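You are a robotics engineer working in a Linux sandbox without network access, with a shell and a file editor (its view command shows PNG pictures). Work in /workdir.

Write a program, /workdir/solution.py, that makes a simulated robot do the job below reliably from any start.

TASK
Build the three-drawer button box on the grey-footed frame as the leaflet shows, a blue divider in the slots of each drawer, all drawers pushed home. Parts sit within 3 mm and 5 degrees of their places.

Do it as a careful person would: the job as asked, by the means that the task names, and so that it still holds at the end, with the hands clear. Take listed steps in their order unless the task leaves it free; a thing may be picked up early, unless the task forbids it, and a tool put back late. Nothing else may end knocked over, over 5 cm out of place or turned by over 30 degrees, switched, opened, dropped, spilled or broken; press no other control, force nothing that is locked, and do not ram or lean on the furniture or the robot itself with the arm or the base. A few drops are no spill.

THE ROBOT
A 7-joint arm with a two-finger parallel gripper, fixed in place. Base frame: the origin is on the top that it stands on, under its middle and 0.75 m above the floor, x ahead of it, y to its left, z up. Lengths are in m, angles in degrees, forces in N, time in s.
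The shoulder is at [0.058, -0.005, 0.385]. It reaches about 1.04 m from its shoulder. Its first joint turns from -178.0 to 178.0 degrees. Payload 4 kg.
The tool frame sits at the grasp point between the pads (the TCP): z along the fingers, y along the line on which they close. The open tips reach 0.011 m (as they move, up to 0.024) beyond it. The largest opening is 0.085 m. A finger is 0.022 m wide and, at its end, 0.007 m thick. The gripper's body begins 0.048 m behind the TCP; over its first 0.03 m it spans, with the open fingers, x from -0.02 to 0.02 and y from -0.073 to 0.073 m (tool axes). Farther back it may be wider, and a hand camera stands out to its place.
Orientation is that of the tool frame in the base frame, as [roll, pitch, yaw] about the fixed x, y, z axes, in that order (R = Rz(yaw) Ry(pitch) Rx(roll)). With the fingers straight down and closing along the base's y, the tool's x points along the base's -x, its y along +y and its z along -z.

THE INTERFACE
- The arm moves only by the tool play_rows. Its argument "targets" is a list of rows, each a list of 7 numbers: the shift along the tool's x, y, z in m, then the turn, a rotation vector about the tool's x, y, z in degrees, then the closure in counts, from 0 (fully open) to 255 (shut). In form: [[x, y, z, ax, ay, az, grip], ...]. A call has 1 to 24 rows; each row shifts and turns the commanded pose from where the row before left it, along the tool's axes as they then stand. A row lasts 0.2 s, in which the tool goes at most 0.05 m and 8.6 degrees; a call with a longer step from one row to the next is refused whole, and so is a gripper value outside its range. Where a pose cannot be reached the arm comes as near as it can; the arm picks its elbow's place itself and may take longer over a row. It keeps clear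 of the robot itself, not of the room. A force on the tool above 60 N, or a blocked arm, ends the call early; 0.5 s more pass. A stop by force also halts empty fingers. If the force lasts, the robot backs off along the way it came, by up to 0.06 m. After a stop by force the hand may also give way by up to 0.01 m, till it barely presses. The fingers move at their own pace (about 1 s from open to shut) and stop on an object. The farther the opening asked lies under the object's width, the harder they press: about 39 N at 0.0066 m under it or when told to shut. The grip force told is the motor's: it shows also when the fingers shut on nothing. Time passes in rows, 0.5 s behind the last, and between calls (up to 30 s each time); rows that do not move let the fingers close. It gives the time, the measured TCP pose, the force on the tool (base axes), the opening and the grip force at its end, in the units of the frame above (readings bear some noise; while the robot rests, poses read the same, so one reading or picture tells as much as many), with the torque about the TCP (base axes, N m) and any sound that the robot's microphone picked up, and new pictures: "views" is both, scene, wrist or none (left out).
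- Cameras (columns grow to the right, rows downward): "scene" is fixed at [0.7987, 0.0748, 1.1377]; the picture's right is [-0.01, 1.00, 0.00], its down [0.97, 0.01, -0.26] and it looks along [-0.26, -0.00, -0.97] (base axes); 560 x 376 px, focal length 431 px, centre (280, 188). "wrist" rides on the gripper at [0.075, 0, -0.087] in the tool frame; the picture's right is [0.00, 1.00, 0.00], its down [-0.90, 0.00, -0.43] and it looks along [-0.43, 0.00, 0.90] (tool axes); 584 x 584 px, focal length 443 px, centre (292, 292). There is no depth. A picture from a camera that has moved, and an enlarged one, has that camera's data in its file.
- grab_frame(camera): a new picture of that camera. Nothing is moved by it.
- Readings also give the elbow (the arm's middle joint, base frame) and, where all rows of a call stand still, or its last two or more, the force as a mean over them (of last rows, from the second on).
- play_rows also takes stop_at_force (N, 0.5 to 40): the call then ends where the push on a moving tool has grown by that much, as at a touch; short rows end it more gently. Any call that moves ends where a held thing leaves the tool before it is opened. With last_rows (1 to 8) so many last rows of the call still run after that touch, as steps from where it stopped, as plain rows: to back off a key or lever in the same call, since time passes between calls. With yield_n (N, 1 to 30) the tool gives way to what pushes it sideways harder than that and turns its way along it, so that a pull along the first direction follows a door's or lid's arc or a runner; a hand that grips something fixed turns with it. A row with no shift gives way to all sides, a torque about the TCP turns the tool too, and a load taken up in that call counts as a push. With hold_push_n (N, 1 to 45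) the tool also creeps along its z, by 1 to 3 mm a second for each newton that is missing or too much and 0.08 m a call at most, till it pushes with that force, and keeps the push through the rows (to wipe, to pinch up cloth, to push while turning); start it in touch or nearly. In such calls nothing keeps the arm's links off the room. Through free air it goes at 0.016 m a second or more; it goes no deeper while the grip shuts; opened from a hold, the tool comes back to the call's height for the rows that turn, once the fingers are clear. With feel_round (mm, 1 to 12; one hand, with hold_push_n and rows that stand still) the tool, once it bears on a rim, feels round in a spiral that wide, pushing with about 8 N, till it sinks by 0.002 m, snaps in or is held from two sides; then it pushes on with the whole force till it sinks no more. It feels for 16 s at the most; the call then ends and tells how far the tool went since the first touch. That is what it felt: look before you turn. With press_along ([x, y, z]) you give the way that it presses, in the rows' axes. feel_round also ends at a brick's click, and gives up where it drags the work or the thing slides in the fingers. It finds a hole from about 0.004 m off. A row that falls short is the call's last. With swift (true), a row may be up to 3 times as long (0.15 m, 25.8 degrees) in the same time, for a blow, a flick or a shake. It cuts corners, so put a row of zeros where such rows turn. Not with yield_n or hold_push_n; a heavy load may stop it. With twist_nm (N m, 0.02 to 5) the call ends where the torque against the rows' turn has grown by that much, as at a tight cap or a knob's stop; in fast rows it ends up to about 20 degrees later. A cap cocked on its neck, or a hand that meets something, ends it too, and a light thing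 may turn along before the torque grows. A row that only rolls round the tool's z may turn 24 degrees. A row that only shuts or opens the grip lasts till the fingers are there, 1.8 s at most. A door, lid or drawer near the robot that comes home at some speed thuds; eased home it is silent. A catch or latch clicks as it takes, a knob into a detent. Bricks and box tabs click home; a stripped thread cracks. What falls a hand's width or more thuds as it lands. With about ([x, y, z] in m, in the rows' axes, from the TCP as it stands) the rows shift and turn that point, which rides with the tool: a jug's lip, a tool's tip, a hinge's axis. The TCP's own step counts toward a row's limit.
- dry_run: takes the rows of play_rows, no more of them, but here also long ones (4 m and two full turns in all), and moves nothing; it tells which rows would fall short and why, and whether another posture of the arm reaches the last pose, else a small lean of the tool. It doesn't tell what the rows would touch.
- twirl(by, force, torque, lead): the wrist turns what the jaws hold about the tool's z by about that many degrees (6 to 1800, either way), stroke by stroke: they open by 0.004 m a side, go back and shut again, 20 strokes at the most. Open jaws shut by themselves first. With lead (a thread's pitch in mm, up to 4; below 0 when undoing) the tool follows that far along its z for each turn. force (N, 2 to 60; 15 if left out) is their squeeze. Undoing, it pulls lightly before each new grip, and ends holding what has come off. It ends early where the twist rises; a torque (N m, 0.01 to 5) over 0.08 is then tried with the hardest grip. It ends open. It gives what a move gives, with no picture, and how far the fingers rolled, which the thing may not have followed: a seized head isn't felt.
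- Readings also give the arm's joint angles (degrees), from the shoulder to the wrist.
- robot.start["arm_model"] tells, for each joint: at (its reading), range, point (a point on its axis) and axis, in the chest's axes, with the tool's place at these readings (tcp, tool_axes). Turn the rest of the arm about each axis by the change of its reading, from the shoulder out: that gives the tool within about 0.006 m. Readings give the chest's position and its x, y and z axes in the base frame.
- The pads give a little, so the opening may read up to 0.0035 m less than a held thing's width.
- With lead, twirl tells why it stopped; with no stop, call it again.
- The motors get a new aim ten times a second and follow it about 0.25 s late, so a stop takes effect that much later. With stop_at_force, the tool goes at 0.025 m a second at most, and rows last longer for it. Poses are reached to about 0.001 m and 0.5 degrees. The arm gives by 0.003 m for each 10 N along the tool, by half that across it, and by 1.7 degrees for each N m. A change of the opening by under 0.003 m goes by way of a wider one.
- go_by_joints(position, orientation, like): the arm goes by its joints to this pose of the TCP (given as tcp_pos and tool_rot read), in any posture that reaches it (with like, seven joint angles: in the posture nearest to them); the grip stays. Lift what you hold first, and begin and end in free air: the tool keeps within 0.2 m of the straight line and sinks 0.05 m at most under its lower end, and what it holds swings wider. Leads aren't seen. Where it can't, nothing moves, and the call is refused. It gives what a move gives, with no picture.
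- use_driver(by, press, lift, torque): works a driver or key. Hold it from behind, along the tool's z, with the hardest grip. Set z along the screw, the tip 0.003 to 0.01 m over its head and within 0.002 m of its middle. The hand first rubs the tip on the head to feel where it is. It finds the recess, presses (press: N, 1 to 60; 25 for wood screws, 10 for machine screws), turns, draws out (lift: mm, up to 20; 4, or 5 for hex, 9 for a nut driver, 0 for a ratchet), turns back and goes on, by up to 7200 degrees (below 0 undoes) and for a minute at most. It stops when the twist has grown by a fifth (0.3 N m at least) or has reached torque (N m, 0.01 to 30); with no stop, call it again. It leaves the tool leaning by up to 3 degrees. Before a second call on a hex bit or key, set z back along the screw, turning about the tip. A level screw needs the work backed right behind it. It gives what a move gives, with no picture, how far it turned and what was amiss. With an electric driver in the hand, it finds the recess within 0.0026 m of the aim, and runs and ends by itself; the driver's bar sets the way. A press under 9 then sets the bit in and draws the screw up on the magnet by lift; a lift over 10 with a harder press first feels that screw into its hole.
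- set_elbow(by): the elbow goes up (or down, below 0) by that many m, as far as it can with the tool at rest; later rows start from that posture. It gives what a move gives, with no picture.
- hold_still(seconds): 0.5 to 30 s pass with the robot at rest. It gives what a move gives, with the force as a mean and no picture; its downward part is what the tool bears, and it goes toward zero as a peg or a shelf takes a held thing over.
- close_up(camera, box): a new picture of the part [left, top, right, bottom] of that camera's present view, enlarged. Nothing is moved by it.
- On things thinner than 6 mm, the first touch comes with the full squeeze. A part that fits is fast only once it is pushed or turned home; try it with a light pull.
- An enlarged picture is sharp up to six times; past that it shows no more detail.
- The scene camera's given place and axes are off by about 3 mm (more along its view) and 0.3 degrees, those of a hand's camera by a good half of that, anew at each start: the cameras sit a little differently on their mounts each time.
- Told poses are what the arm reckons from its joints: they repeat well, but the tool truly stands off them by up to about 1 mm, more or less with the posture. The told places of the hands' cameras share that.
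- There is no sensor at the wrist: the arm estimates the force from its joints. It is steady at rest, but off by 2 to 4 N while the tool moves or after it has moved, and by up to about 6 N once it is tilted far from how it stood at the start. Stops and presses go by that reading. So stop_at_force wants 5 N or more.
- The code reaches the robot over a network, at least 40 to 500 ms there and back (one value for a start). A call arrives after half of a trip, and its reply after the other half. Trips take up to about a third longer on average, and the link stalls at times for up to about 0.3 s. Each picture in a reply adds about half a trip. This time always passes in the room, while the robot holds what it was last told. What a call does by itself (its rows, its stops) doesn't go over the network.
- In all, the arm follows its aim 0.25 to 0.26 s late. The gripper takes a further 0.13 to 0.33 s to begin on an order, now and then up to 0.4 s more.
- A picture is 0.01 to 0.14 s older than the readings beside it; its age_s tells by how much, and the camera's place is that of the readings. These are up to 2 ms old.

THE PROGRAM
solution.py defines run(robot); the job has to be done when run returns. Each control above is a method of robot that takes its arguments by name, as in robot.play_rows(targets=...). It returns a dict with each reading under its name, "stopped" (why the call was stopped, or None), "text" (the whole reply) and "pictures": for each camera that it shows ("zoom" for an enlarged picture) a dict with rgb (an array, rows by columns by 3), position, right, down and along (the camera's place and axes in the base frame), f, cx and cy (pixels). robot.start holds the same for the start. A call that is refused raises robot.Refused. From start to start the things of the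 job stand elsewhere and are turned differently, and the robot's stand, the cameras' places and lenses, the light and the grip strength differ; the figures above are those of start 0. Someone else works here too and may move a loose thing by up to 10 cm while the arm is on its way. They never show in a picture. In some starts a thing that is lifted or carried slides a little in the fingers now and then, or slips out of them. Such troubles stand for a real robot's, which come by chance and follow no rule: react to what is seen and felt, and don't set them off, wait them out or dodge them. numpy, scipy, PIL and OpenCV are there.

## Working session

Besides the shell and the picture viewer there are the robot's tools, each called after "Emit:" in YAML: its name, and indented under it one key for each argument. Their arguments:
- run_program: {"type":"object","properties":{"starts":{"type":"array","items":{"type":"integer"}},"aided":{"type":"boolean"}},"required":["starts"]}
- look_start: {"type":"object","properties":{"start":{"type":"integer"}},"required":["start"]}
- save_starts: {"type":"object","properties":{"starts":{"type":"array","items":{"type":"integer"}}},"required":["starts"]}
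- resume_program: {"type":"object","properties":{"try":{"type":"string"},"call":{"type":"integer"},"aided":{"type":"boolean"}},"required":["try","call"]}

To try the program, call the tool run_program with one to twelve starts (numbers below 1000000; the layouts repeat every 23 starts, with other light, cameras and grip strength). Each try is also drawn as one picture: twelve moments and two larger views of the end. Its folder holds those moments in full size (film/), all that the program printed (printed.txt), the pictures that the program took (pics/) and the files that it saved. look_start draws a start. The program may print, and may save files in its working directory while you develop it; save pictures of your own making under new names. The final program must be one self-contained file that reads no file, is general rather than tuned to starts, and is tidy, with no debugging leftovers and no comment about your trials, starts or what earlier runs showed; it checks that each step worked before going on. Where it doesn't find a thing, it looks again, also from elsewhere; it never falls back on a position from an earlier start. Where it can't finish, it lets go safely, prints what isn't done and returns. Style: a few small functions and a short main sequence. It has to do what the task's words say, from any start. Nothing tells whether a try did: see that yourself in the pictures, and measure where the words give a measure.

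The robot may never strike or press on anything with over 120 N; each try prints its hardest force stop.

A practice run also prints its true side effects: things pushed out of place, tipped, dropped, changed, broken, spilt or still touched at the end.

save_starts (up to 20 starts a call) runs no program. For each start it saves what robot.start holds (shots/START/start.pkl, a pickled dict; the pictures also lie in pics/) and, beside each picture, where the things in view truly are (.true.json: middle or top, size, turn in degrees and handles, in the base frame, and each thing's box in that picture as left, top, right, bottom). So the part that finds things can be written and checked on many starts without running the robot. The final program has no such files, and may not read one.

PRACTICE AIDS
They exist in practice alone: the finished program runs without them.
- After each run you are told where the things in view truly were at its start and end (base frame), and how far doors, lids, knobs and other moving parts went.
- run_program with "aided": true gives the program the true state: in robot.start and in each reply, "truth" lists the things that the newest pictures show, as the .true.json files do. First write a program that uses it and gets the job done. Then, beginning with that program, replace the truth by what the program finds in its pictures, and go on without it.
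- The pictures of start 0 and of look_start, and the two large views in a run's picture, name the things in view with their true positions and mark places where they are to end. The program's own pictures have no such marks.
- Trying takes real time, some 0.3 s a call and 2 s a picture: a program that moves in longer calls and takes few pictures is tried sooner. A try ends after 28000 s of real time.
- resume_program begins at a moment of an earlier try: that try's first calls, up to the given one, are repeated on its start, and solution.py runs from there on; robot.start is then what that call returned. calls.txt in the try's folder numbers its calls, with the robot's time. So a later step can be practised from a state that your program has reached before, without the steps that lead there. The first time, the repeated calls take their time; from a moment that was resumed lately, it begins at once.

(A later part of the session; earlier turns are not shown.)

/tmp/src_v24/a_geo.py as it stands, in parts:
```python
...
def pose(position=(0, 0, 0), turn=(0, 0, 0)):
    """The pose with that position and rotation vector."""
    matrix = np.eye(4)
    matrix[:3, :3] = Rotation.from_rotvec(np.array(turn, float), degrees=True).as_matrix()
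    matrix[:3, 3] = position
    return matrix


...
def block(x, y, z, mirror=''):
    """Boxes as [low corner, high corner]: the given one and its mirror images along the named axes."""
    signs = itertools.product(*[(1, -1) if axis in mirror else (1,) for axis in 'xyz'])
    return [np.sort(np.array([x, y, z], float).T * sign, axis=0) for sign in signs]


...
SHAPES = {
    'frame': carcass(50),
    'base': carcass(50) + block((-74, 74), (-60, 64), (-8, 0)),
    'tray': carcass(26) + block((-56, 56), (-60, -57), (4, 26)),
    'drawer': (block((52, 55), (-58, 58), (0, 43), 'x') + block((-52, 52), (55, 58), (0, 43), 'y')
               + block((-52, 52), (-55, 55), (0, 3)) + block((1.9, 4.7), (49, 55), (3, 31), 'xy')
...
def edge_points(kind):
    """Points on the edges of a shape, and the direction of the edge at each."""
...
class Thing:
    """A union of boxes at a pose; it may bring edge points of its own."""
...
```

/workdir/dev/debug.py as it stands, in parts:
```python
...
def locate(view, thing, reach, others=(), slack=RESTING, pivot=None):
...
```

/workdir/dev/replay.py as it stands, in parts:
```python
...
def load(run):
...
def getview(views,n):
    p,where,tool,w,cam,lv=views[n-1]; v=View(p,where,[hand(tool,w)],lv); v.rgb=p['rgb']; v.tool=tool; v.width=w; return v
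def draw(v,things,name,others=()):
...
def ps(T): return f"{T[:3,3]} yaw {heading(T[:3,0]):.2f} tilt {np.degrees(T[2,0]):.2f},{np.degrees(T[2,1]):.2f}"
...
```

```bash
cd /workdir && cat dev/debug.py dev/sab.py dev/sab.json dev/xr.py dev/sum.sh dev/sub.py dev/replay.py dev/tp1.py; ls runs | tail; ls runs/027* | head -40
```

```text
# ================= DEBUG LAYER (development builds only) =================
import pickle as _pk, time as _tm, sys as _sy
np.set_printoptions(suppress=True, precision=1, linewidth=200)
_S = {'n': 0, 'clock': 0, 'calls': 0, 't0': _tm.time(), 'log': [], 'job': None}
def _p(*a): print(f"[{_S['clock']:6.1f} c{_S['calls']}]", *a)
def _ps(T):
    return f"{T[:3,3]} yaw {heading(T[:3,0]):.2f} tilt {np.degrees(T[2,0]):.2f},{np.degrees(T[2,1]):.2f}"
class _Proxy:
    def __init__(s, r): s._r = r; s.start = r.start; s.Refused = r.Refused
    def __getattr__(s, name):
        f = getattr(s._r, name)
        def g(**kw):
            _S['calls'] += 1
            try: r = f(**kw)
            except s.Refused as e:
                _p('REFUSED', name, str(e)[:200]); _S['log'].append((name, kw, e.args)); raise
            _S['log'].append((name, kw, r)); _S['clock'] = r.get('clock', _S['clock']); _S['last'] = r
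            if r.get('stopped'): _p('   STOP', r['stopped'][:60], r.get('force'), r.get('tcp_pos'), r.get('joint angles'))
            extra = [l for l in r['text'].split('\n') if any(w in l.lower() for w in ('sound', 'heard', 'thud', 'click', 'short', 'leant', 'out of reach')) and name != 'set_elbow']
            if name == 'set_elbow': _p('   elbow', r['joint angles'])
            if extra: _p('   TEXT', extra)
            return r
        return g
_view0 = Arm.view
def _view(self, camera, box=None):
    v = _view0(self, camera, box); r = _S['last']['pictures']
    _S['n'] += 1; v.n = _S['n']; v.canvas = cv2.resize((r['zoom'] if box else r[camera])['rgb'][..., ::-1], None, fx=1.5, fy=1.5, interpolation=cv2.INTER_CUBIC)
    if not _S.get('quiet'): cv2.imwrite(f'v{v.n:03d}.jpg', v.canvas)
    return v
Arm.view = _view
def _draw(view, t, others):
    px, nm, _ = view.sight(t, pose(), others)
    if len(px) and not _S.get('quiet'):
        miss, c = view.nearest_edges(px, nm, 2)
        for p, ok in zip(px, (abs(miss) < 1) & (c > 0.015)):
            cv2.circle(view.canvas, tuple(np.round((p * 1.5 + .25) * 4).astype(int)), 4, (0, 255, 0) if ok else (0, 0, 255), -1, cv2.LINE_AA, 2)
        cv2.imwrite(f'v{view.n:03d}.jpg', view.canvas)
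    return len(px)
_locate0, _identify0 = locate, identify
def locate(view, thing, reach, others=(), slack=RESTING, pivot=None):
    t = _locate0(view, thing, reach, others, slack, pivot)
    who = _sy._getframe(1).f_code.co_name
    if who not in ('__init__', 'identify', 'slid_box', 'in_hand', '<listcomp>', '<genexpr>', 'refresh_drawer') and (t.share > 0 or who != 'refresh'):
        n = _draw(view, t, others) if who != 'refresh' or t.share > GOOD else t.count
        if who != 'refresh' or n > 60 and (thing in _S['job'].stack or norm(offset(thing.pose, t.pose)[:3]) > 7 and t.share > GOOD):
            d = offset(thing.pose, t.pose) if pivot is None else offset(pivot, t.pose @ inv(thing.pose) @ pivot)
            _p(f'   v{view.n} {who} {t.kind} share {t.share:.2f} n {n:.0f} d {d[:3]} {np.round(d[3:],2).tolist()}', _ps(t.pose) if who != 'look' else '')
    return t
def identify(view, spot, rests, others=(), reach=30):
    t = _identify0(view, spot, rests, others, reach); n = _draw(view, t, others)
    _p(f'   v{view.n} identify {t.kind} share {t.share:.2f} surplus {t.surplus:.0f} blue {blueness(view, t):.2f} n {n}', _ps(t.pose)); return t
_in_hand0 = in_hand
def in_hand(view, held, tool, others):
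    try: t = _in_hand0(view, held, tool, others)
    except Slid:
        _draw(view, held, others); _p(f'   v{view.n} in_hand {held.kind} TOO FAR'); raise
    n = _draw(view, t, others); d = offset(tool, t.pose @ inv(held.pose) @ tool)
    _p(f'   v{view.n} in_hand {t.kind} share {t.share:.2f} n {n} d {d[:3]} {np.round(d[3:],2).tolist()}', 'SLID' if abs(d[[0,2,4]]).max() > .2 else '', strip_marks(view, tool) if t.kind == 'divider' else ''); return t
_ease0 = Arm.ease
def _ease(self, *a, **k):
    goal = a[-1]; d0 = offset(self.tool, goal); r = _ease0(self, *a, **k)
    d = offset(self.tool, goal); _p(f"   ease {norm(d0[:3]):.0f} left {goal[:3,3]-self.tool[:3,3]} {d[3:]} F {_S['last']['force']}"); return r
Arm.ease = _ease
def _trace(name, show):
    f = globals()[name]
    def g(job, *a, **k):
        _S['job'] = job; _p(name, show(job, *a, **k)); return f(job, *a, **k)
    globals()[name] = g
_trace('fetch', lambda j, p: f"{p.part.kind} {_ps(p.part.pose)} at {p.grasp.closed[:3,3]} down {(p.part.pose @ p.grasp.opened)[:3,2]} roll {p.grasp.roll} w {p.grasp.width} cost {p.cost:.1f} joints {j.arm.joints}" + (f' DETOUR to {_ps(p.target.seat)}' if p.target.host is None else ''))
_trace('insert', lambda j, t: f"{j.held.kind} pull {t.pull} misses {j.misses} w {j.arm.width:.1f} joints {j.arm.joints}")
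_trace('let_go', lambda j, w: f"{_ps(w)} joints {j.arm.joints} ideal {posture(j.arm.tool)}")
_trace('survey', lambda j: dict(j.missing()))
_trace('park', lambda j, *a: a)
_trace('set_down', lambda j: f'w {j.arm.width:.1f}')
_trace('recover', lambda j, put_back: f'put_back {put_back} w {j.arm.width:.1f}')
_settled0 = settled
def settled(view, thing):
    t = _settled0(view, thing); n = _draw(view, t, ())
    _p(f'   v{view.n} fallen {t.kind} share {t.share:.2f} surplus {t.surplus:.0f} blue {blueness(view, t):.2f} mid {t.middle} low {t.corners[:,2].min():.1f} up {np.round(t.pose[2,:3],2).tolist()}'); return t
_err0 = Thing.error
def _err(self, where):
    e = _err0(self, where); d = offset(where, self.pose); who = _sy._getframe(1).f_code.co_name
    if who not in ('<lambda>', 'in_hand', 'look', 'slid_box', 'slid_divider'): _p(f'   {who} error {self.kind} {e:.1f} {d[:3]} {d[3:]}')
    return e
Thing.error = _err
_attempt0 = attempt
def attempt(job, kind):
    _S['job'] = job
    if job.held is None and job.stack:
        st = {k: v for k, v in vars(job).items() if k not in ('arm', 'plan', 'rests')}
        def raw(t): return (t.kind, t.pose, t.boxes)
        st.update(loose=[raw(t) for t in job.loose], stack=[raw(t) for t in job.stack], fixed={k: raw(t) for k, t in job.fixed.items()}, dropped=job.dropped and raw(job.dropped))
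        _pk.dump((st, job.arm.mount, job.arm.closure, job.arm.lens, job.arm.robot.start['pictures']['scene']), open(f"state{_S['calls']}.pkl", 'wb'))
    _p('attempt', job.done, kind)
    return _attempt0(job, kind)
_run0 = run
def run(robot):
    try: _run0(_Proxy(robot))
    finally:
        _p('END real', round(_tm.time() - _S['t0']), 'done', _S['job'].done if _S['job'] else None)
        if not _S.get('quiet'): _pk.dump((robot.start, _S['log']), open('log.pkl', 'wb'))

# ---- practice only: lets go of chosen parts on the way, to exercise the search and the pick-up of fallen parts
import json as _js
_glide0 = Arm.glide
def _glide(self, path):
    job = _S['job']
    if 'drops' not in _S:
        spec = _js.load(open('/workdir/dev/sab.json'))
        rng = np.random.default_rng(int(self.robot.start['pictures']['scene']['rgb'].sum()) + spec.get('seed', 0))
        _S['drops'] = {int(s): int(rng.integers(*spec['rows'][STEPS[s] != 'divider'])) for group, n in spec['groups'] for s in rng.choice(group, n, replace=False)}
        _p('LET-GO PLAN', _S['drops'])
    if job and job.held is not None and job.done in _S['drops']:
        n = _S['drops'].pop(job.done); rows = self.rows([path[0], *path], 45)[:n]
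        t = [[*map(float, r / [1000, 1000, 1000, 1, 1, 1]), 255 if k < len(rows) - 3 else 225] for k, r in enumerate(rows)]
        self.note(self.robot.play_rows(targets=t)); self.play([STILL])
        _p('LET GO ON PURPOSE', job.held.kind, self.tool[:3, 3]); raise Trouble('let go on purpose')
    _glide0(self, path)
Arm.glide = _glide
{"groups":[[[1,4,7],1]],"rows":[[6,12],[7,18]]}

# ---- practice only: goes on from a resumed moment
import json as _js
def run(robot):
    spec = _js.load(open('/workdir/dev/resume.json'))
    first = _pk.load(open(f"/workdir/runs/{spec['run']}/log.pkl", 'rb'))[0]
    r = _Proxy(robot); now = robot.start; r.start = first
    job = Job(r); job.arm.note(now); job.arm.closure = spec.get('closure', 255); _S['job'] = job; _S['last'] = now
    if 'state' in spec:
        st, _, job.arm.closure, _, _ = _pk.load(open(f"/workdir/runs/{spec['run']}/state{spec['state']}.pkl", 'rb'))
        st.update(loose=[Thing(*t) for t in st['loose']], stack=[Thing(*t) for t in st['stack']], fixed={k: Thing(*t) for k, t in st['fixed'].items()}, dropped=st['dropped'] and Thing(*st['dropped']))
        vars(job).update(st)
    else:
        x, y, yaw = spec['base']
        job.stack = [Thing(k, pose()) for k in ['base', *STEPS[:spec['done']]]]; job.box_seen = True
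        job.move(job.stack[0], pose((x, y, 8), (0, 0, yaw)))
        x, y, yaw = spec['rack']; job.fixed['rack'] = Thing('rack', pose((x, y, 0), (0, 0, yaw)))
    try:
        if 'pre' in spec: exec(spec['pre'], globals(), {'job': job, 'arm': job.arm})
        recover(job, False)
        for kind in STEPS[job.done:spec.get('until', 9)]:
            if not do_step(job, kind): print('Not done'); break
        job.arm.follow(within_reach(raised(job.arm.tool, 100)))
    finally:
        _p('END real', round(_tm.time() - _S['t0']), 'done', job.done)
        _pk.dump((first, _S['log']), open('log.pkl', 'wb'))
#!/bin/bash
# summary of runs: dev/sum.sh 022
for d in /workdir/runs/$1_*; do echo "== $(basename $d) $(grep END $d/printed.txt | cut -c1-80) elbows $(grep -c '   elbow' $d/printed.txt)"; grep -h "^Step\|LET GO\|^Not done\|DETOUR\|REFUSED\|leant\|out of reach\|Traceback\|Error" $d/printed.txt | sed 's/ joints.*DETOUR/ DETOUR/; s/; the commanded.*//' | cut -c1-230; done
def sub(path, old, new, count=1):
    s=open(path).read(); assert old in s, (path, old); open(path,'w').write(s.replace(old,new,count))
A,B,C,D,E_,F=['/workdir/src/'+n for n in ('a_geo.py','b_vision.py','c_survey.py','d_arm.py','e_plan.py','f_job.py')]
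G='/workdir/dev/debug.py'
"""Replays the survey offline on the pictures of an earlier run."""
import pickle, sys
exec(open('/workdir/dev/load.py').read())
def load(run):
    start, log = pickle.load(open(f'/workdir/runs/{run}/log.pkl','rb'))
    views=[]; arm=None
    class R: pass
    last=start; rb=R(); rb.start=start; arm=Arm(rb); mount=arm.mount
    for name,kw,r in log:
        if isinstance(r,dict) and 'tcp_pos' in r: last=r
        if isinstance(r,dict) and r.get('pictures'):
            for k,p in r['pictures'].items():
                r=last
                cam = kw.get('camera',k)
                tool = pose(1000*np.array(r['tcp_pos'])); tool[:3,:3]=Rotation.from_euler('xyz',r['tool_rot'],degrees=True).as_matrix()
                where = tool@mount
                if cam=='scene':
                    where = pose(1000*np.asarray(p['position'])); where[:3,:3]=Rotation.from_matrix(np.array([p['right'],p['down'],p['along']]).T).as_matrix()
                views.append((p,where,tool,1000*r['gripper_width'],cam,arm.levels[cam]))
    return start, log, views
def getview(views,n):
    p,where,tool,w,cam,lv=views[n-1]; v=View(p,where,[hand(tool,w)],lv); v.rgb=p['rgb']; v.tool=tool; v.width=w; return v
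def draw(v,things,name,others=()):
    c=cv2.resize(v.rgb[...,::-1],None,fx=1.5,fy=1.5,interpolation=cv2.INTER_CUBIC)
    for t in things:
        px,nm,_=v.sight(t,pose(),others)
        if len(px)==0: continue
        miss,ct=v.nearest_edges(px,nm,2)
        for p,ok in zip(px,(abs(miss)<1)&(ct>0.015)):
            cv2.circle(c,tuple(np.round((p*1.5+.25)*4).astype(int)),4,(0,255,0) if ok else (0,0,255),-1,cv2.LINE_AA,2)
    cv2.imwrite(name,c)
def ps(T): return f"{T[:3,3]} yaw {heading(T[:3,0]):.2f} tilt {np.degrees(T[2,0]):.2f},{np.degrees(T[2,1]):.2f}"
np.set_printoptions(suppress=True, precision=1, linewidth=200)
def fileview(path):
    j=json.load(open(path+'.json')); rgb=cv2.imread(path+'.png')[...,::-1].copy(); j['rgb']=rgb
    where = pose(1000*np.asarray(j['position'])); where[:3,:3]=Rotation.from_matrix(np.array([j['right'],j['down'],j['along']]).T).as_matrix()
    tool=where@inv(MOUNT); v=View(j,where,[hand(tool,3)]); v.rgb=rgb; v.tool=tool; return v
def plot(series,lo,hi,h=200,sx=2):
    c=np.full((h,len(series[0])*sx,3),255,np.uint8)
    for y in np.arange(np.ceil(lo*5)/5,hi,0.2): cv2.line(c,(0,int((hi-y)/(hi-lo)*h)),(c.shape[1],int((hi-y)/(hi-lo)*h)),(0,0,0) if abs(y)<1e-6 else (225,225,225))
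    for x in range(0,len(series[0]),50): cv2.line(c,(x*sx,0),(x*sx,h),(225,225,225))
    for s,col in zip(series,[(255,0,0),(0,0,255),(0,160,0),(0,140,255)]):
        cv2.polylines(c,[np.c_[np.arange(len(s))*sx,(hi-np.array(s))/(hi-lo)*h].astype(np.int32)],False,col)
    return c
exec(open('dev/load.py').read())
class Rb: pass
def mkjob(s):
    d=pickle.load(open(f'shots/{s}/start.pkl','rb')); rb=Rb(); rb.start=d
    job=Job(rb); p=d['pictures']['scene']
    w=pose(1000*np.asarray(p['position'])); w[:3,:3]=Rotation.from_matrix(np.array([p['right'],p['down'],p['along']]).T).as_matrix()
    v=View(p,w); job.fixed['leaflet']=find_leaflet(v).grown(8); job.wood=table_maps(v,0)[0]
    for t in json.load(open(f'shots/{s}/pics/000_scene.true.json'))['things']:
        k=KN.get(t['name'])
        if not k: continue
        P=pose((t['centre'][0]*1000,t['centre'][1]*1000,0),(0,0,t['yaw']))@pose({'base':(0,-2,8),'drawer':(0,9,0),'divider':(0,0,6)}.get(k,(0,0,0)))
        if k=='base': job.stack=[Thing(k,P)]; job.box_seen=True
        else: job.loose.append(Thing(k,P))
    dv=[t for t in job.loose if t.kind=='divider']
    job.fixed['rack']=Thing('rack',raised(dv[1].pose,-6))
    job.fixed['wall']=wall_behind(job.fixed['leaflet'],job.fixed['rack'])
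    return job
def lean(g): return round(np.degrees(np.arcsin(g[2,0])))
def desc(p):
    g=p.grasp; roll=g.roll; l=lean(g.closed)
    return f'{p.cost:.1f}'+(f' L{l}' if l else '')+(f' R{roll:.0f}' if roll>1 else '')+(f' p{p.target.pull}' if 0<p.target.pull<30 else '')
def sim(job):
    out=[]
    for kind in STEPS:
        p=direct_plan(job,kind); pre=''
        if p.cost==np.inf:
            q=detour_plan(job,kind)
            if q.cost<np.inf:
                pre=f'[move {q.part.kind} {desc(q)} to {q.target.seat[:2,3]}] '; q.part.pose=q.target.seat; p=direct_plan(job,kind)
        if p.cost==np.inf: p=Plan(0,[t for t in job.loose if t.kind==kind][0],None,targets_for(job,kind)[0]); out.append(f'{kind[:3]} ***NONE***')
        else: out.append(f'{pre}{kind[:3]} {desc(p)}')
        cell=norm((GRID-p.part.middle)[...,:2],axis=2)<100; job.wood=np.where(cell,1,job.wood).astype(np.float32)
        job.forget(p.part); p.part.pose=goal_of(p.target); job.stack.append(p.part)
    return out
if __name__=='__main__':
    t0=time.time(); print({k:len(grasps(k)) for k in WALLS},time.time()-t0)
    for s in map(int,sys.argv[1:]):
        job=mkjob(s); t0=time.time()
        print(s,' | '.join(sim(job)),f'{time.time()-t0:.1f}s')
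024_start19
024_start20
024_start21
024_start22
025_start5
026_start5
027_start17
027_start20
027_start6
027_start7
runs/027_start17:
calls.txt
film
film.png
log.pkl
pics
printed.txt
solution.py
state113.pkl
state137.pkl
state165.pkl
state194.pkl
state209.pkl
state215.pkl
state216.pkl
state217.pkl
state218.pkl
state219.pkl
state220.pkl
state221.pkl
state222.pkl
state223.pkl
state224.pkl
state225.pkl
state226.pkl
state36.pkl
state60.pkl
state87.pkl
v001.jpg
v002.jpg
v003.jpg
v004.jpg
v005.jpg
v006.jpg
v007.jpg
v008.jpg
v009.jpg
v010.jpg
v011.jpg
v012.jpg
```

View /workdir/start0/pics/000_scene.png

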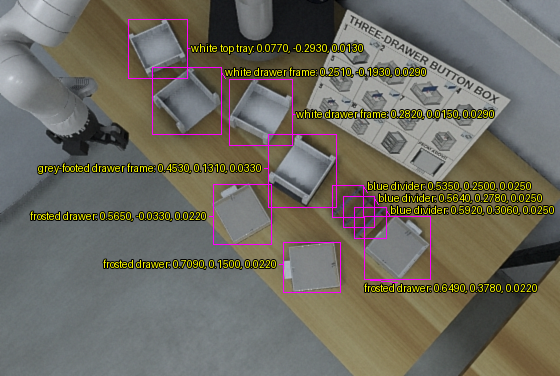

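```bash
cd /workdir && grep -n "fetch divider\|sight divider\|fallen\|LET GO\|^Step" runs/027_start17/printed.txt | cut -c1-220 | head -40; grep -n "fetch divider\|sight divider\|fallen\|LET GO\|^Step" runs/027_start7/printed.txt | cut -c1-220 | head -40; cat dev/mont.py dev/load.py; python3 -c "import mujoco" 
```

```text
37:[  68.8 c36] fetch divider [203. 199.   6.] yaw -179.99 tilt -0.00,0.00 at [-0.  -3.6 43. ] down [ 0.  -0.3 -1. ] roll 0 w 3 cost 3.8 joints [ 26.7  47.7   3.3  91.6  -3.8  40.8 -20.4]
38:[  77.5 c40]    v16 sight divider share 0.99 n 172 d [-1.9 -3.2 -0.6] [0.08, 0.02, 0.08] [205.  202.3   5.4] yaw -179.91 tilt -0.02,0.08
51:[ 110.9 c60]    v20 sight divider share 0.96 n 111 d [ 0.8  0.7 -2.3] [0.0, 0.05, 0.09] [521.6 208.6  12.4] yaw -178.61 tilt -0.34,0.08
89:[ 199.3 c113]    v32 fallen drawer share 0.81 surplus 115 blue 0.00 mid [521.7 218.4  83.2] low 61.7 up [0.0, -0.0, 1.0]
93:[ 199.3 c113] fetch divider [242.9 198.8   6. ] yaw -0.02 tilt -0.00,0.00 at [ 0.   3.6 43. ] down [-0.  -0.3 -1. ] roll 0 w 3 cost 3.8 joints [ 27.   41.2   2.7  93.6  -2.4  45.1 -22. ]
94:[ 207.7 c117]    v33 sight divider share 0.97 n 172 d [ 2.4  3.1 -1.3] [0.05, 0.08, -0.08] [245.4 201.9   4.7] yaw -0.10 tilt -0.08,0.05
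107:[ 241.0 c137]    v37 sight divider share 0.98 n 114 d [ 0.2 -0.1 -1.1] [-0.02, 0.04, 0.26] [522.3 208.8  63.8] yaw 1.51 tilt -0.07,0.56
147:[ 340.1 c194] fetch divider [163.1 199.1   6. ] yaw 0.03 tilt 0.00,0.00 at [ 0.  41.9 48.7] down [ 0.  -0.7 -0.7] roll 0 w 3 cost 11.0 joints [ 14.3  40.1 -15.7  79.1  11.1  62.1 149. ]
150:[ 352.0 c201]    v50 sight divider share 0.97 n 169 d [ 1.8  2.5 -0.8] [0.12, 0.02, 0.11] [164.9 201.6   5.2] yaw 0.15 tilt -0.02,0.12
155:[ 362.4 c207] LET GO ON PURPOSE divider [179.4 240.3 241.4]
156:Step 8: let go on purpose
161:[ 369.6 c214]    v53 fallen divider share 0.84 surplus 86 blue 0.95 mid [161.2 210.9   7.8] low 1.7 up [-1.0, -0.07, -0.05]
162:Step 8: no way to take a divider to the box
165:Step 8: no way to take a divider to the box
168:Step 8: no way to take a divider to the box
171:Step 8: no way to take a divider to the box
174:Step 8: no way to take a divider to the box
177:Step 8: no way to take a divider to the box
180:Step 8: no way to take a divider to the box
183:Step 8: no way to take a divider to the box
186:Step 8: no way to take a divider to the box
189:Step 8: no way to take a divider to the box
192:Step 8: no way to take a divider to the box
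195:Step 8: no way to take a divider to the box
198:Step 8: no way to take a divider to the box
36:[  79.8 c43]    v16 fallen drawer share 0.85 surplus 110 blue 0.00 mid [428.4  40.5  33.1] low 11.6 up [0.0, 0.0, 1.0]
40:[  79.8 c43] fetch divider [533.7 398.4   6. ] yaw -135.25 tilt -0.00,0.00 at [ 0.  0. 41.] down [-0. -0. -1.] roll 0 w 3 cost 2.7 joints [ -0.8  38.1 -10.9 119.8  17.9  23.3  37.6]
41:[  91.1 c49]    v17 sight divider share 0.91 n 174 d [ 3.9  5.1 -0.6] [-0.12, -0.1, 0.45] [534.5 392.    5.4] yaw -134.80 tilt 0.10,-0.12
55:[ 127.0 c70]    v21 sight divider share 0.99 n 119 d [-0.6 -0.8 -0.8] [0.0, -0.03, 0.07] [436.9  37.2  13.8] yaw -118.30 tilt 0.38,-0.12
96:[ 225.4 c126] fetch divider [562.  426.8   6. ] yaw 44.79 tilt 0.00,0.00 at [ 0.  0. 41.] down [ 0.  0. -1.] roll 0 w 3 cost 2.7 joints [  22.4   30.9   23.9  120.4  -22.8   32.7 -100.4]
98:[ 243.2 c135]    v34 sight divider share 0.97 n 174 d [-4.  -5.7 -0.5] [-0.08, -0.05, 0.36] [563.2 420.    5.5] yaw 45.15 tilt 0.05,-0.08
111:[ 283.1 c157]    v38 sight divider share 1.00 n 114 d [ 0.4  0.1 -0.3] [-0.0, 0.03, -0.07] [438.3  36.5  64. ] yaw -118.13 tilt 0.37,-0.19
131:[ 322.7 c182]    v44 fallen frame share 0.85 surplus 92 blue 0.00 mid [438.6  35.5 136.1] low 107.1 up [0.0, -0.0, 1.0]
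153:[ 372.8 c208] fetch divider [590.4 455.5   6. ] yaw -135.19 tilt -0.00,0.00 at [ 0.  0. 41.] down [-0. -0. -1.] roll 0 w 3 cost 4.2 joints [25.5 42.   4.5 95.6 17.4 67.  29.9]
154:[ 382.4 c213]    v51 sight divider share 0.91 n 174 d [ 4.4  5.  -0.7] [-0.14, 0.08, 0.37] [590.9 448.9   5.3] yaw -134.82 tilt -0.08,-0.14
159:[ 393.7 c219] LET GO ON PURPOSE divider [578.1 417.4 234.6]
160:Step 8: let go on purpose
165:[ 400.1 c225]    v53 fallen divider share 0.95 surplus 110 blue 0.98 mid [619.5 439.6  21.2] low 19.7 up [-1.0, 0.0, -0.0]
166:[ 400.1 c225] fetch divider [601.6 446.1  21.2] yaw 148.86 tilt -57.30,0.00 at [-22.5  -9.9  19. ] down [ 0.2  0.7 -0.7] roll 0 w 38 cost 10.7 joints [ 43.   55.2  22.4  24.6 -19.1 101.6 -77.4] DETOUR to [460.  249. 
168:[ 425.0 c232]    v54 sight divider share 0.95 n 198 d [ 0.6 -0.9  0.9] [-0.12, 0.12, 0.01] [602.2 444.9  20.6] yaw 153.96 tilt -57.30,0.01
169:[ 425.0 c232]    v54 fallen divider share 0.93 surplus 95 blue 0.96 mid [619.9 439.1  18.6] low 14.0 up [-0.99, 0.02, -0.1]
177:[ 450.4 c243] fetch divider [460.  249.   54.3] yaw 0.00 tilt 0.00,-57.30 at [ 0.  10.1 41.7] down [ 0.1 -0.7 -0.7] roll 10 w 3 cost 15.5 joints [ 73.7  61.8  19.2 129.9 -41.8 -37.7 152.1]
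182:[ 476.0 c255]    v55 sight divider share 0.18 n 175 d [-20.2  20.4  18.7] [0.02, 1.39, 0.0] [439.8 267.7  33.9] yaw -1.39 tilt -0.00,-57.30
183:[ 476.0 c255]    v55 fallen divider share 0.00 surplus -inf blue 0.94 mid [457.1 250.1 -58. ] low -114.5 up [-0.21, -0.92, -0.34]
184:Step 8: the divider is not where it was
189:[ 481.5 c260]    v57 fallen divider share 0.95 surplus 100 blue 0.97 mid [410.6 271.4   2.4] low 0.9 up [-1.0, 0.0, -0.0]
190:[ 481.5 c260] fetch divider [410.5 290.4   2.4] yaw 77.87 tilt -57.30,0.00 at [-21.   -9.9  19. ] down [ 0.7  0.  -0.7] roll 0 w 38 cost 9.9 joints [  67.4   56.6   14.7   64.6   17.5   93.6 -139.6] DETOUR to [492.  
193:[ 515.4 c270]    v58 sight divider share 0.98 n 219 d [1.3 1.1 0.6] [0.28, -0.17, 0.28] [411.6 289.8   1.1] yaw -29.96 tilt -57.29,0.29
194:[ 515.4 c270]    v58 fallen divider share 0.98 surplus 116 blue 0.94 mid [411.6 270.8   1.2] low -0.3 up [-1.0, -0.0, -0.0]
196:Step 8: the divider lies otherwise than it seemed
199:[ 516.9 c271] fetch divider [411.6 251.8   1.2] yaw -53.50 tilt -57.30,-0.00 at [-21.    9.9  19. ] down [ 0.7  0.  -0.7] roll 0 w 38 cost 9.5 joints [ 56.8  57.  -17.9 141.9 117.7  65.8 -11.3] DETOUR to [511.  204. 
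201:[ 548.0 c280]    v59 sight divider share 0.94 n 143 d [-0.9  0.7  0.3] [-0.16, -0.0, 0.05] [410.9 252.2   2.1] yaw 178.38 tilt -57.30,0.05
202:[ 548.0 c280]    v59 fallen divider share 0.88 surplus 85 blue 0.95 mid [409.6 271.2   4.1] low -0.2 up [-0.99, 0.01, -0.13]
207:Step 8: the fingers did not close on the divider as they should
213:[ 564.2 c292]    v61 fallen divider share 0.93 surplus 83 blue 0.97 mid [411.6 251.5   1.8] low -5.3 up [-0.98, 0.04, 0.19]
214:[ 564.2 c292] fetch divider [411.2 270.2  -1.7] yaw -77.04 tilt -56.26,2.18 at [-22.5  -9.9  19. ] down [ 0.7 -0.1 -0.7] roll 0 w 38 cost 13.1 joints [  57.8   41.5  -13.7  129.5   95.5   52.6 -154.4] DETOUR to [492.
218:[ 602.0 c304]    v62 sight divider share 0.79 n 219 d [-0.7 -0.8  0.1] [0.1, -0.03, -0.24] [410.4 270.2  -1.1] yaw -78.34 tilt -56.26,1.96
219:[ 602.0 c304]    v62 fallen divider share 0.79 surplus 55 blue 0.92 mid [411.8 251.4   1.2] low -2.8 up [-1.0, 0.01, 0.1]
223:Step 8: the fingers did not close on the divider as they should
228:[ 617.4 c315]    v64 fallen divider share 0.96 surplus 40 blue 0.95 mid [417.6 225.6   0.7] low -0.8 up [-1.0, -0.0, 0.0]
229:[ 617.4 c315] fetch divider [416.7 244.6   0.7] yaw -142.56 tilt -57.30,-0.00 at [-21.  -22.1  19. ] down [-0.7 -0.  -0.7] roll 0 w 38 cost 12.5 joints [ 55.2  41.4 -14.  135.1 104.8  53.4  16.3] DETOUR to [446.6 281
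230:[ 643.5 c320]    v65 sight divider share 0.92 n 158 d [-0.8 -3.3 -1. ] [-0.55, -0.04, -0.05] [413.3 245.4   1.5] yaw -136.10 tilt -57.30,-0.05
231:[ 643.5 c320]    v65 fallen divider share 0.97 surplus 76 blue 0.97 mid [414.6 226.5   1.6] low 0.1 up [-1.0, -0.0, -0.0]
239:[ 662.5 c329] fetch divider [446.6 281.4  54.3] yaw 45.00 tilt 0.00,57.30 at [ -0.  -10.1  41.7] down [-0.5  0.5 -0.7] roll 0 w 3 cost 7.7 joints [ 19.   70.1  -4.5 137.4  14.9 -69.4  15.1]
242:[ 678.8 c336]    v66 sight divider share 0.27 n 179 d [ 26.5 -19.7  -9. ] [0.01, 5.07, 0.06] [458.9 306.5  34.6] yaw 50.07 tilt 0.06,57.30
import sys,cv2,numpy as np
out=sys.argv[1]; cols=int(sys.argv[2]); sc=float(sys.argv[3])
a=[]
for f in sys.argv[4:]:
    im=cv2.imread(f)
    if im is None: print('missing',f); continue
    if sc!=1: im=cv2.resize(im,None,fx=sc,fy=sc,interpolation=cv2.INTER_AREA if sc<1 else cv2.INTER_CUBIC)
    cv2.putText(im,f.split('/')[-1],(4,14),0,0.5,(0,0,255),1)
    a.append(im)
H=max(i.shape[0] for i in a);W=max(i.shape[1] for i in a)
a=[np.pad(i,((0,H-i.shape[0]),(0,W-i.shape[1]),(0,0))) for i in a]
while len(a)%cols: a.append(a[0]*0)
cv2.imwrite(out,np.vstack([np.hstack(a[i:i+cols]) for i in range(0,len(a),cols)]))
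import glob,pickle,json,time,sys
for _f in sorted(glob.glob('/workdir/src/*.py')): exec(compile(open(_f).read(),_f,'exec'))
np.set_printoptions(suppress=True,precision=1,linewidth=200)
KN={'grey-footed drawer frame':'base','white drawer frame':'frame','white top tray':'tray','frosted drawer':'drawer','blue divider':'divider'}
```

```bash
cd /workdir && python3 -c "import mujoco" ; python3 dev/mont.py /tmp/m119.png 3 0.6 runs/027_start17/v016.jpg runs/027_start17/v050.jpg runs/027_start17/v053.jpg runs/027_start7/v017.jpg runs/027_start7/v053.jpg runs/027_start7/v054.jpg
```

```text
(no output)
```

View /tmp/m119.png

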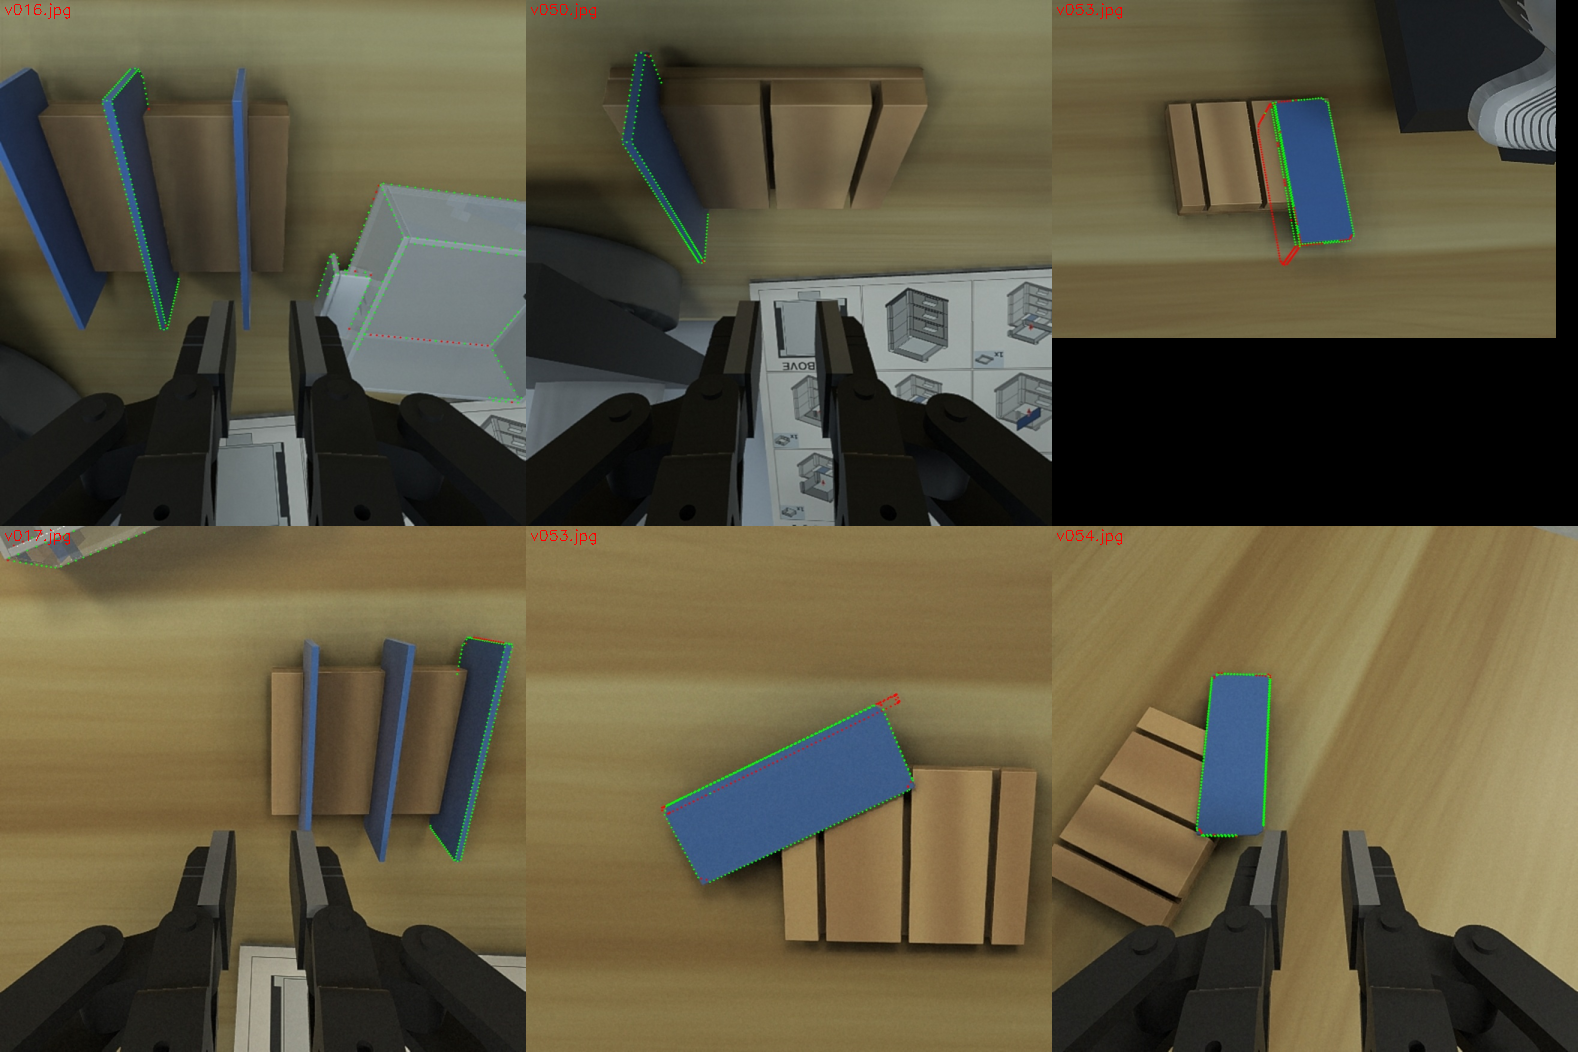

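```bash
cd /workdir && cat > /tmp/t1.py <<'E'
exec(open('/workdir/dev/replay.py').read())
SHAPES['rack']=block((-55, 55), (-40, 40), (0, 6)) + block((2, 38), (-40, 40), (6, 18), 'x') + block((42, 55), (-40, 40), (6, 18), 'x')
k=0
for run,ns,(x,y,yaw),divs in [('027_start17',(16,33,50),(203,199,0),[(-40,0,40),(-40,40),(-40,)]),('027_start7',(17,34,51,53,54),(562,426.8,44.8),[(-40,0,40),(0,40),(40,),(),()])]:
    s,l,views=load(run)
    for n,dv in zip(ns,divs):
        v=getview(views,n); r=Thing('rack',pose((x,y,0),(0,0,yaw)))
        others=[Thing('divider',r.pose@pose((d,0,6))) for d in dv]
        f=locate(v,r,(10,10,0,0,0,2),others); print(run,n,ps(f.pose),round(f.share,2),round(f.surplus))
        draw(v,[f],f'/tmp/r{k}.jpg',others); k+=1
E
python3 /tmp/t1.py; python3 dev/mont.py /tmp/m120.png 4 0.55 /tmp/r[0-7].jpg; grep -n "rack" shots/17/pics/000_scene.true.json | head
```

```text
027_start17 16 [204.9 202.2  -0.8] yaw 0.03 tilt -0.14,0.02 0.75 44
027_start17 33 [205.1 202.   -1.1] yaw 0.04 tilt -0.01,-0.03 0.67 43
027_start17 50 [205.1 201.9  -0.9] yaw 0.03 tilt 0.00,0.09 0.8 89
027_start7 17 [564.7 422.7  -1. ] yaw 45.07 tilt -0.07,0.08 0.89 46
027_start7 34 [565.3 421.8  -0.2] yaw 45.13 tilt -0.15,0.05 0.71 43
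027_start7 51 [562.5 420.6  -0.8] yaw 45.14 tilt 0.04,0.10 0.66 66
027_start7 53 [562.2 420.8  -0.7] yaw 45.14 tilt 0.03,0.04 0.63 67
027_start7 54 [562.8 419.9  -0.6] yaw 45.24 tilt -0.09,-0.00 0.56 36
```

View /tmp/m120.png

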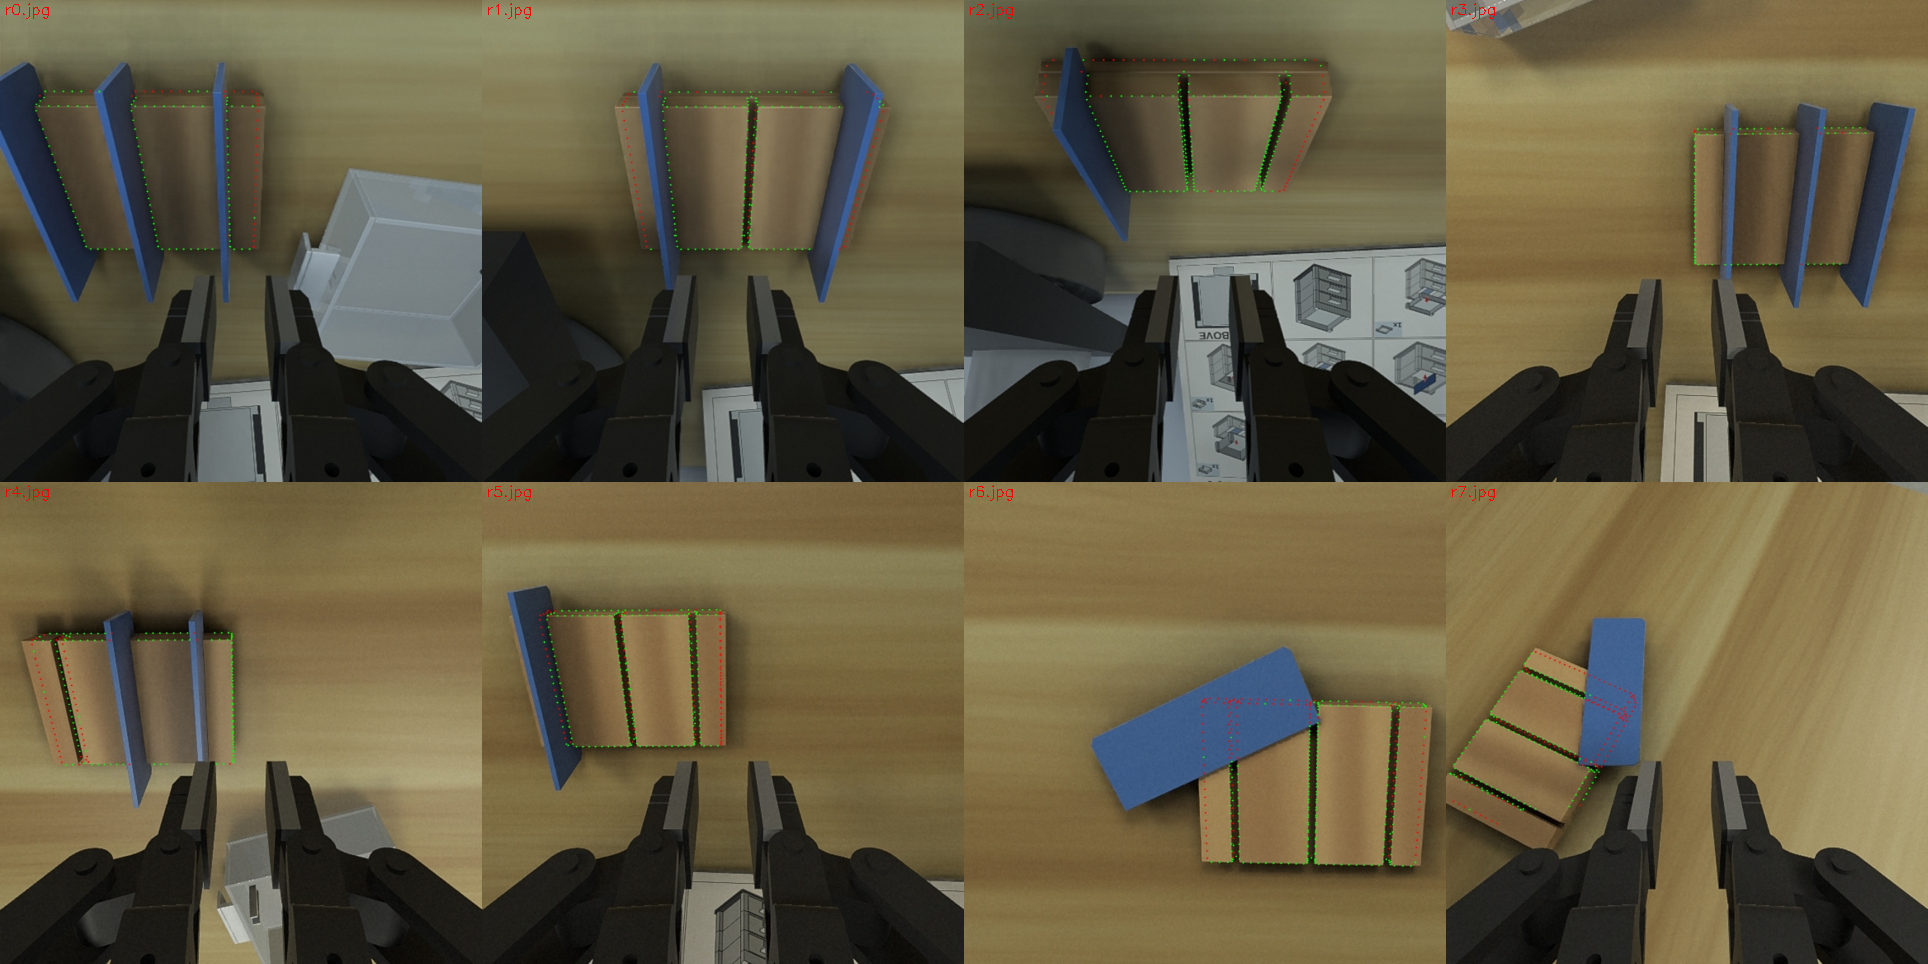

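```bash
cd /workdir && cat > /tmp/t1.py <<'E'
exec(open('/workdir/dev/replay.py').read())
data=[]
for run,ns,(x,y,yaw),divs in [('027_start17',(16,33,50),(203,199,0),[(-40,0,40),(-40,40),(-40,)]),('027_start7',(17,34,51,53,54),(562,426.8,44.8),[(-40,0,40),(0,40),(40,),(),()])]:
    s,l,views=load(run)
    for n,dv in zip(ns,divs): data.append((getview(views,n),x,y,yaw,dv))
for e,w in [(56,2),(57,2),(57.5,2),(58,2),(57,1.8),(57,2.3),(59,2)]:
    SHAPES['rack']=block((-e, e), (-40, 40), (0, 6)) + block((w, 40-w), (-40, 40), (6, 18), 'x') + block((40+w, e), (-40, 40), (6, 18), 'x'); edge_points.cache_clear()
    out=[]
    for v,x,y,yaw,dv in data:
        r=Thing('rack',pose((x,y,0),(0,0,yaw)))
        others=[Thing('divider',r.pose@pose((d,0,6))) for d in dv]
        f=locate(v,r,(10,10,0,0,0,2),others); out.append(f'{f.pose[0,3]:.1f},{f.pose[1,3]:.1f} {f.share:.2f}/{f.surplus:.0f}')
    print(e,w,' | '.join(out))
s,l,views=load('027_start7')
ims=[]
for n,box in [(53,(130,170,470,430)),(54,(130,140,290,370))]:
    im=getview(views,n).rgb[box[1]:box[3],box[0]:box[2],::-1]; cv2.imwrite(f'/tmp/c{n}.png',cv2.resize(im,None,fx=3,fy=3,interpolation=cv2.INTER_CUBIC))
E
python3 /tmp/t1.py; python3 dev/mont.py /tmp/m121.png 2 1 /tmp/c53.png /tmp/c54.png
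```

```text
56 2 204.9,202.2 0.80/46 | 205.1,202.0 0.71/49 | 205.1,201.9 0.77/83 | 563.9,422.2 0.94/59 | 564.1,421.6 0.74/52 | 562.5,420.5 0.68/67 | 562.2,420.8 0.62/67 | 562.8,419.9 0.55/34
57 2 204.9,202.3 0.79/46 | 205.1,202.3 0.66/39 | 205.1,202.2 0.79/86 | 563.5,421.1 0.80/51 | 563.7,420.5 0.77/61 | 562.5,420.6 0.69/65 | 562.2,420.8 0.64/66 | 562.9,419.8 0.55/32
57.5 2 205.2,202.5 0.83/55 | 205.1,202.5 0.83/71 | 205.1,202.3 0.82/91 | 563.0,420.9 0.88/64 | 563.5,420.1 0.91/91 | 562.5,420.4 0.72/78 | 562.3,420.7 0.70/90 | 563.1,419.5 0.57/39
58 2 205.0,202.3 0.88/65 | 205.1,202.0 0.88/83 | 205.1,201.9 0.89/111 | 562.6,421.0 0.84/63 | 563.4,419.7 0.85/84 | 562.5,420.5 0.82/101 | 562.2,420.9 0.70/95 | 562.8,419.9 0.64/56
57 1.8 205.1,202.3 0.77/45 | 205.2,202.3 0.65/38 | 205.1,202.8 0.77/80 | 563.5,421.1 0.81/53 | 563.7,420.5 0.74/56 | 562.5,420.6 0.73/77 | 562.3,420.7 0.63/66 | 562.9,419.7 0.54/29
57 2.3 204.6,202.3 0.81/46 | 205.1,202.8 0.62/24 | 205.4,203.6 0.73/66 | 563.6,421.1 0.80/53 | 563.8,420.4 0.75/54 | 562.2,420.2 0.49/6 | 561.9,420.5 0.50/16 | 563.4,420.0 0.46/-0
59 2 204.9,202.2 0.77/45 | 205.1,201.9 0.67/42 | 205.1,201.9 0.79/87 | 563.9,421.9 0.81/45 | 563.5,420.1 0.77/55 | 562.5,420.5 0.80/94 | 562.2,420.8 0.65/74 | 562.8,419.9 0.58/42
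```

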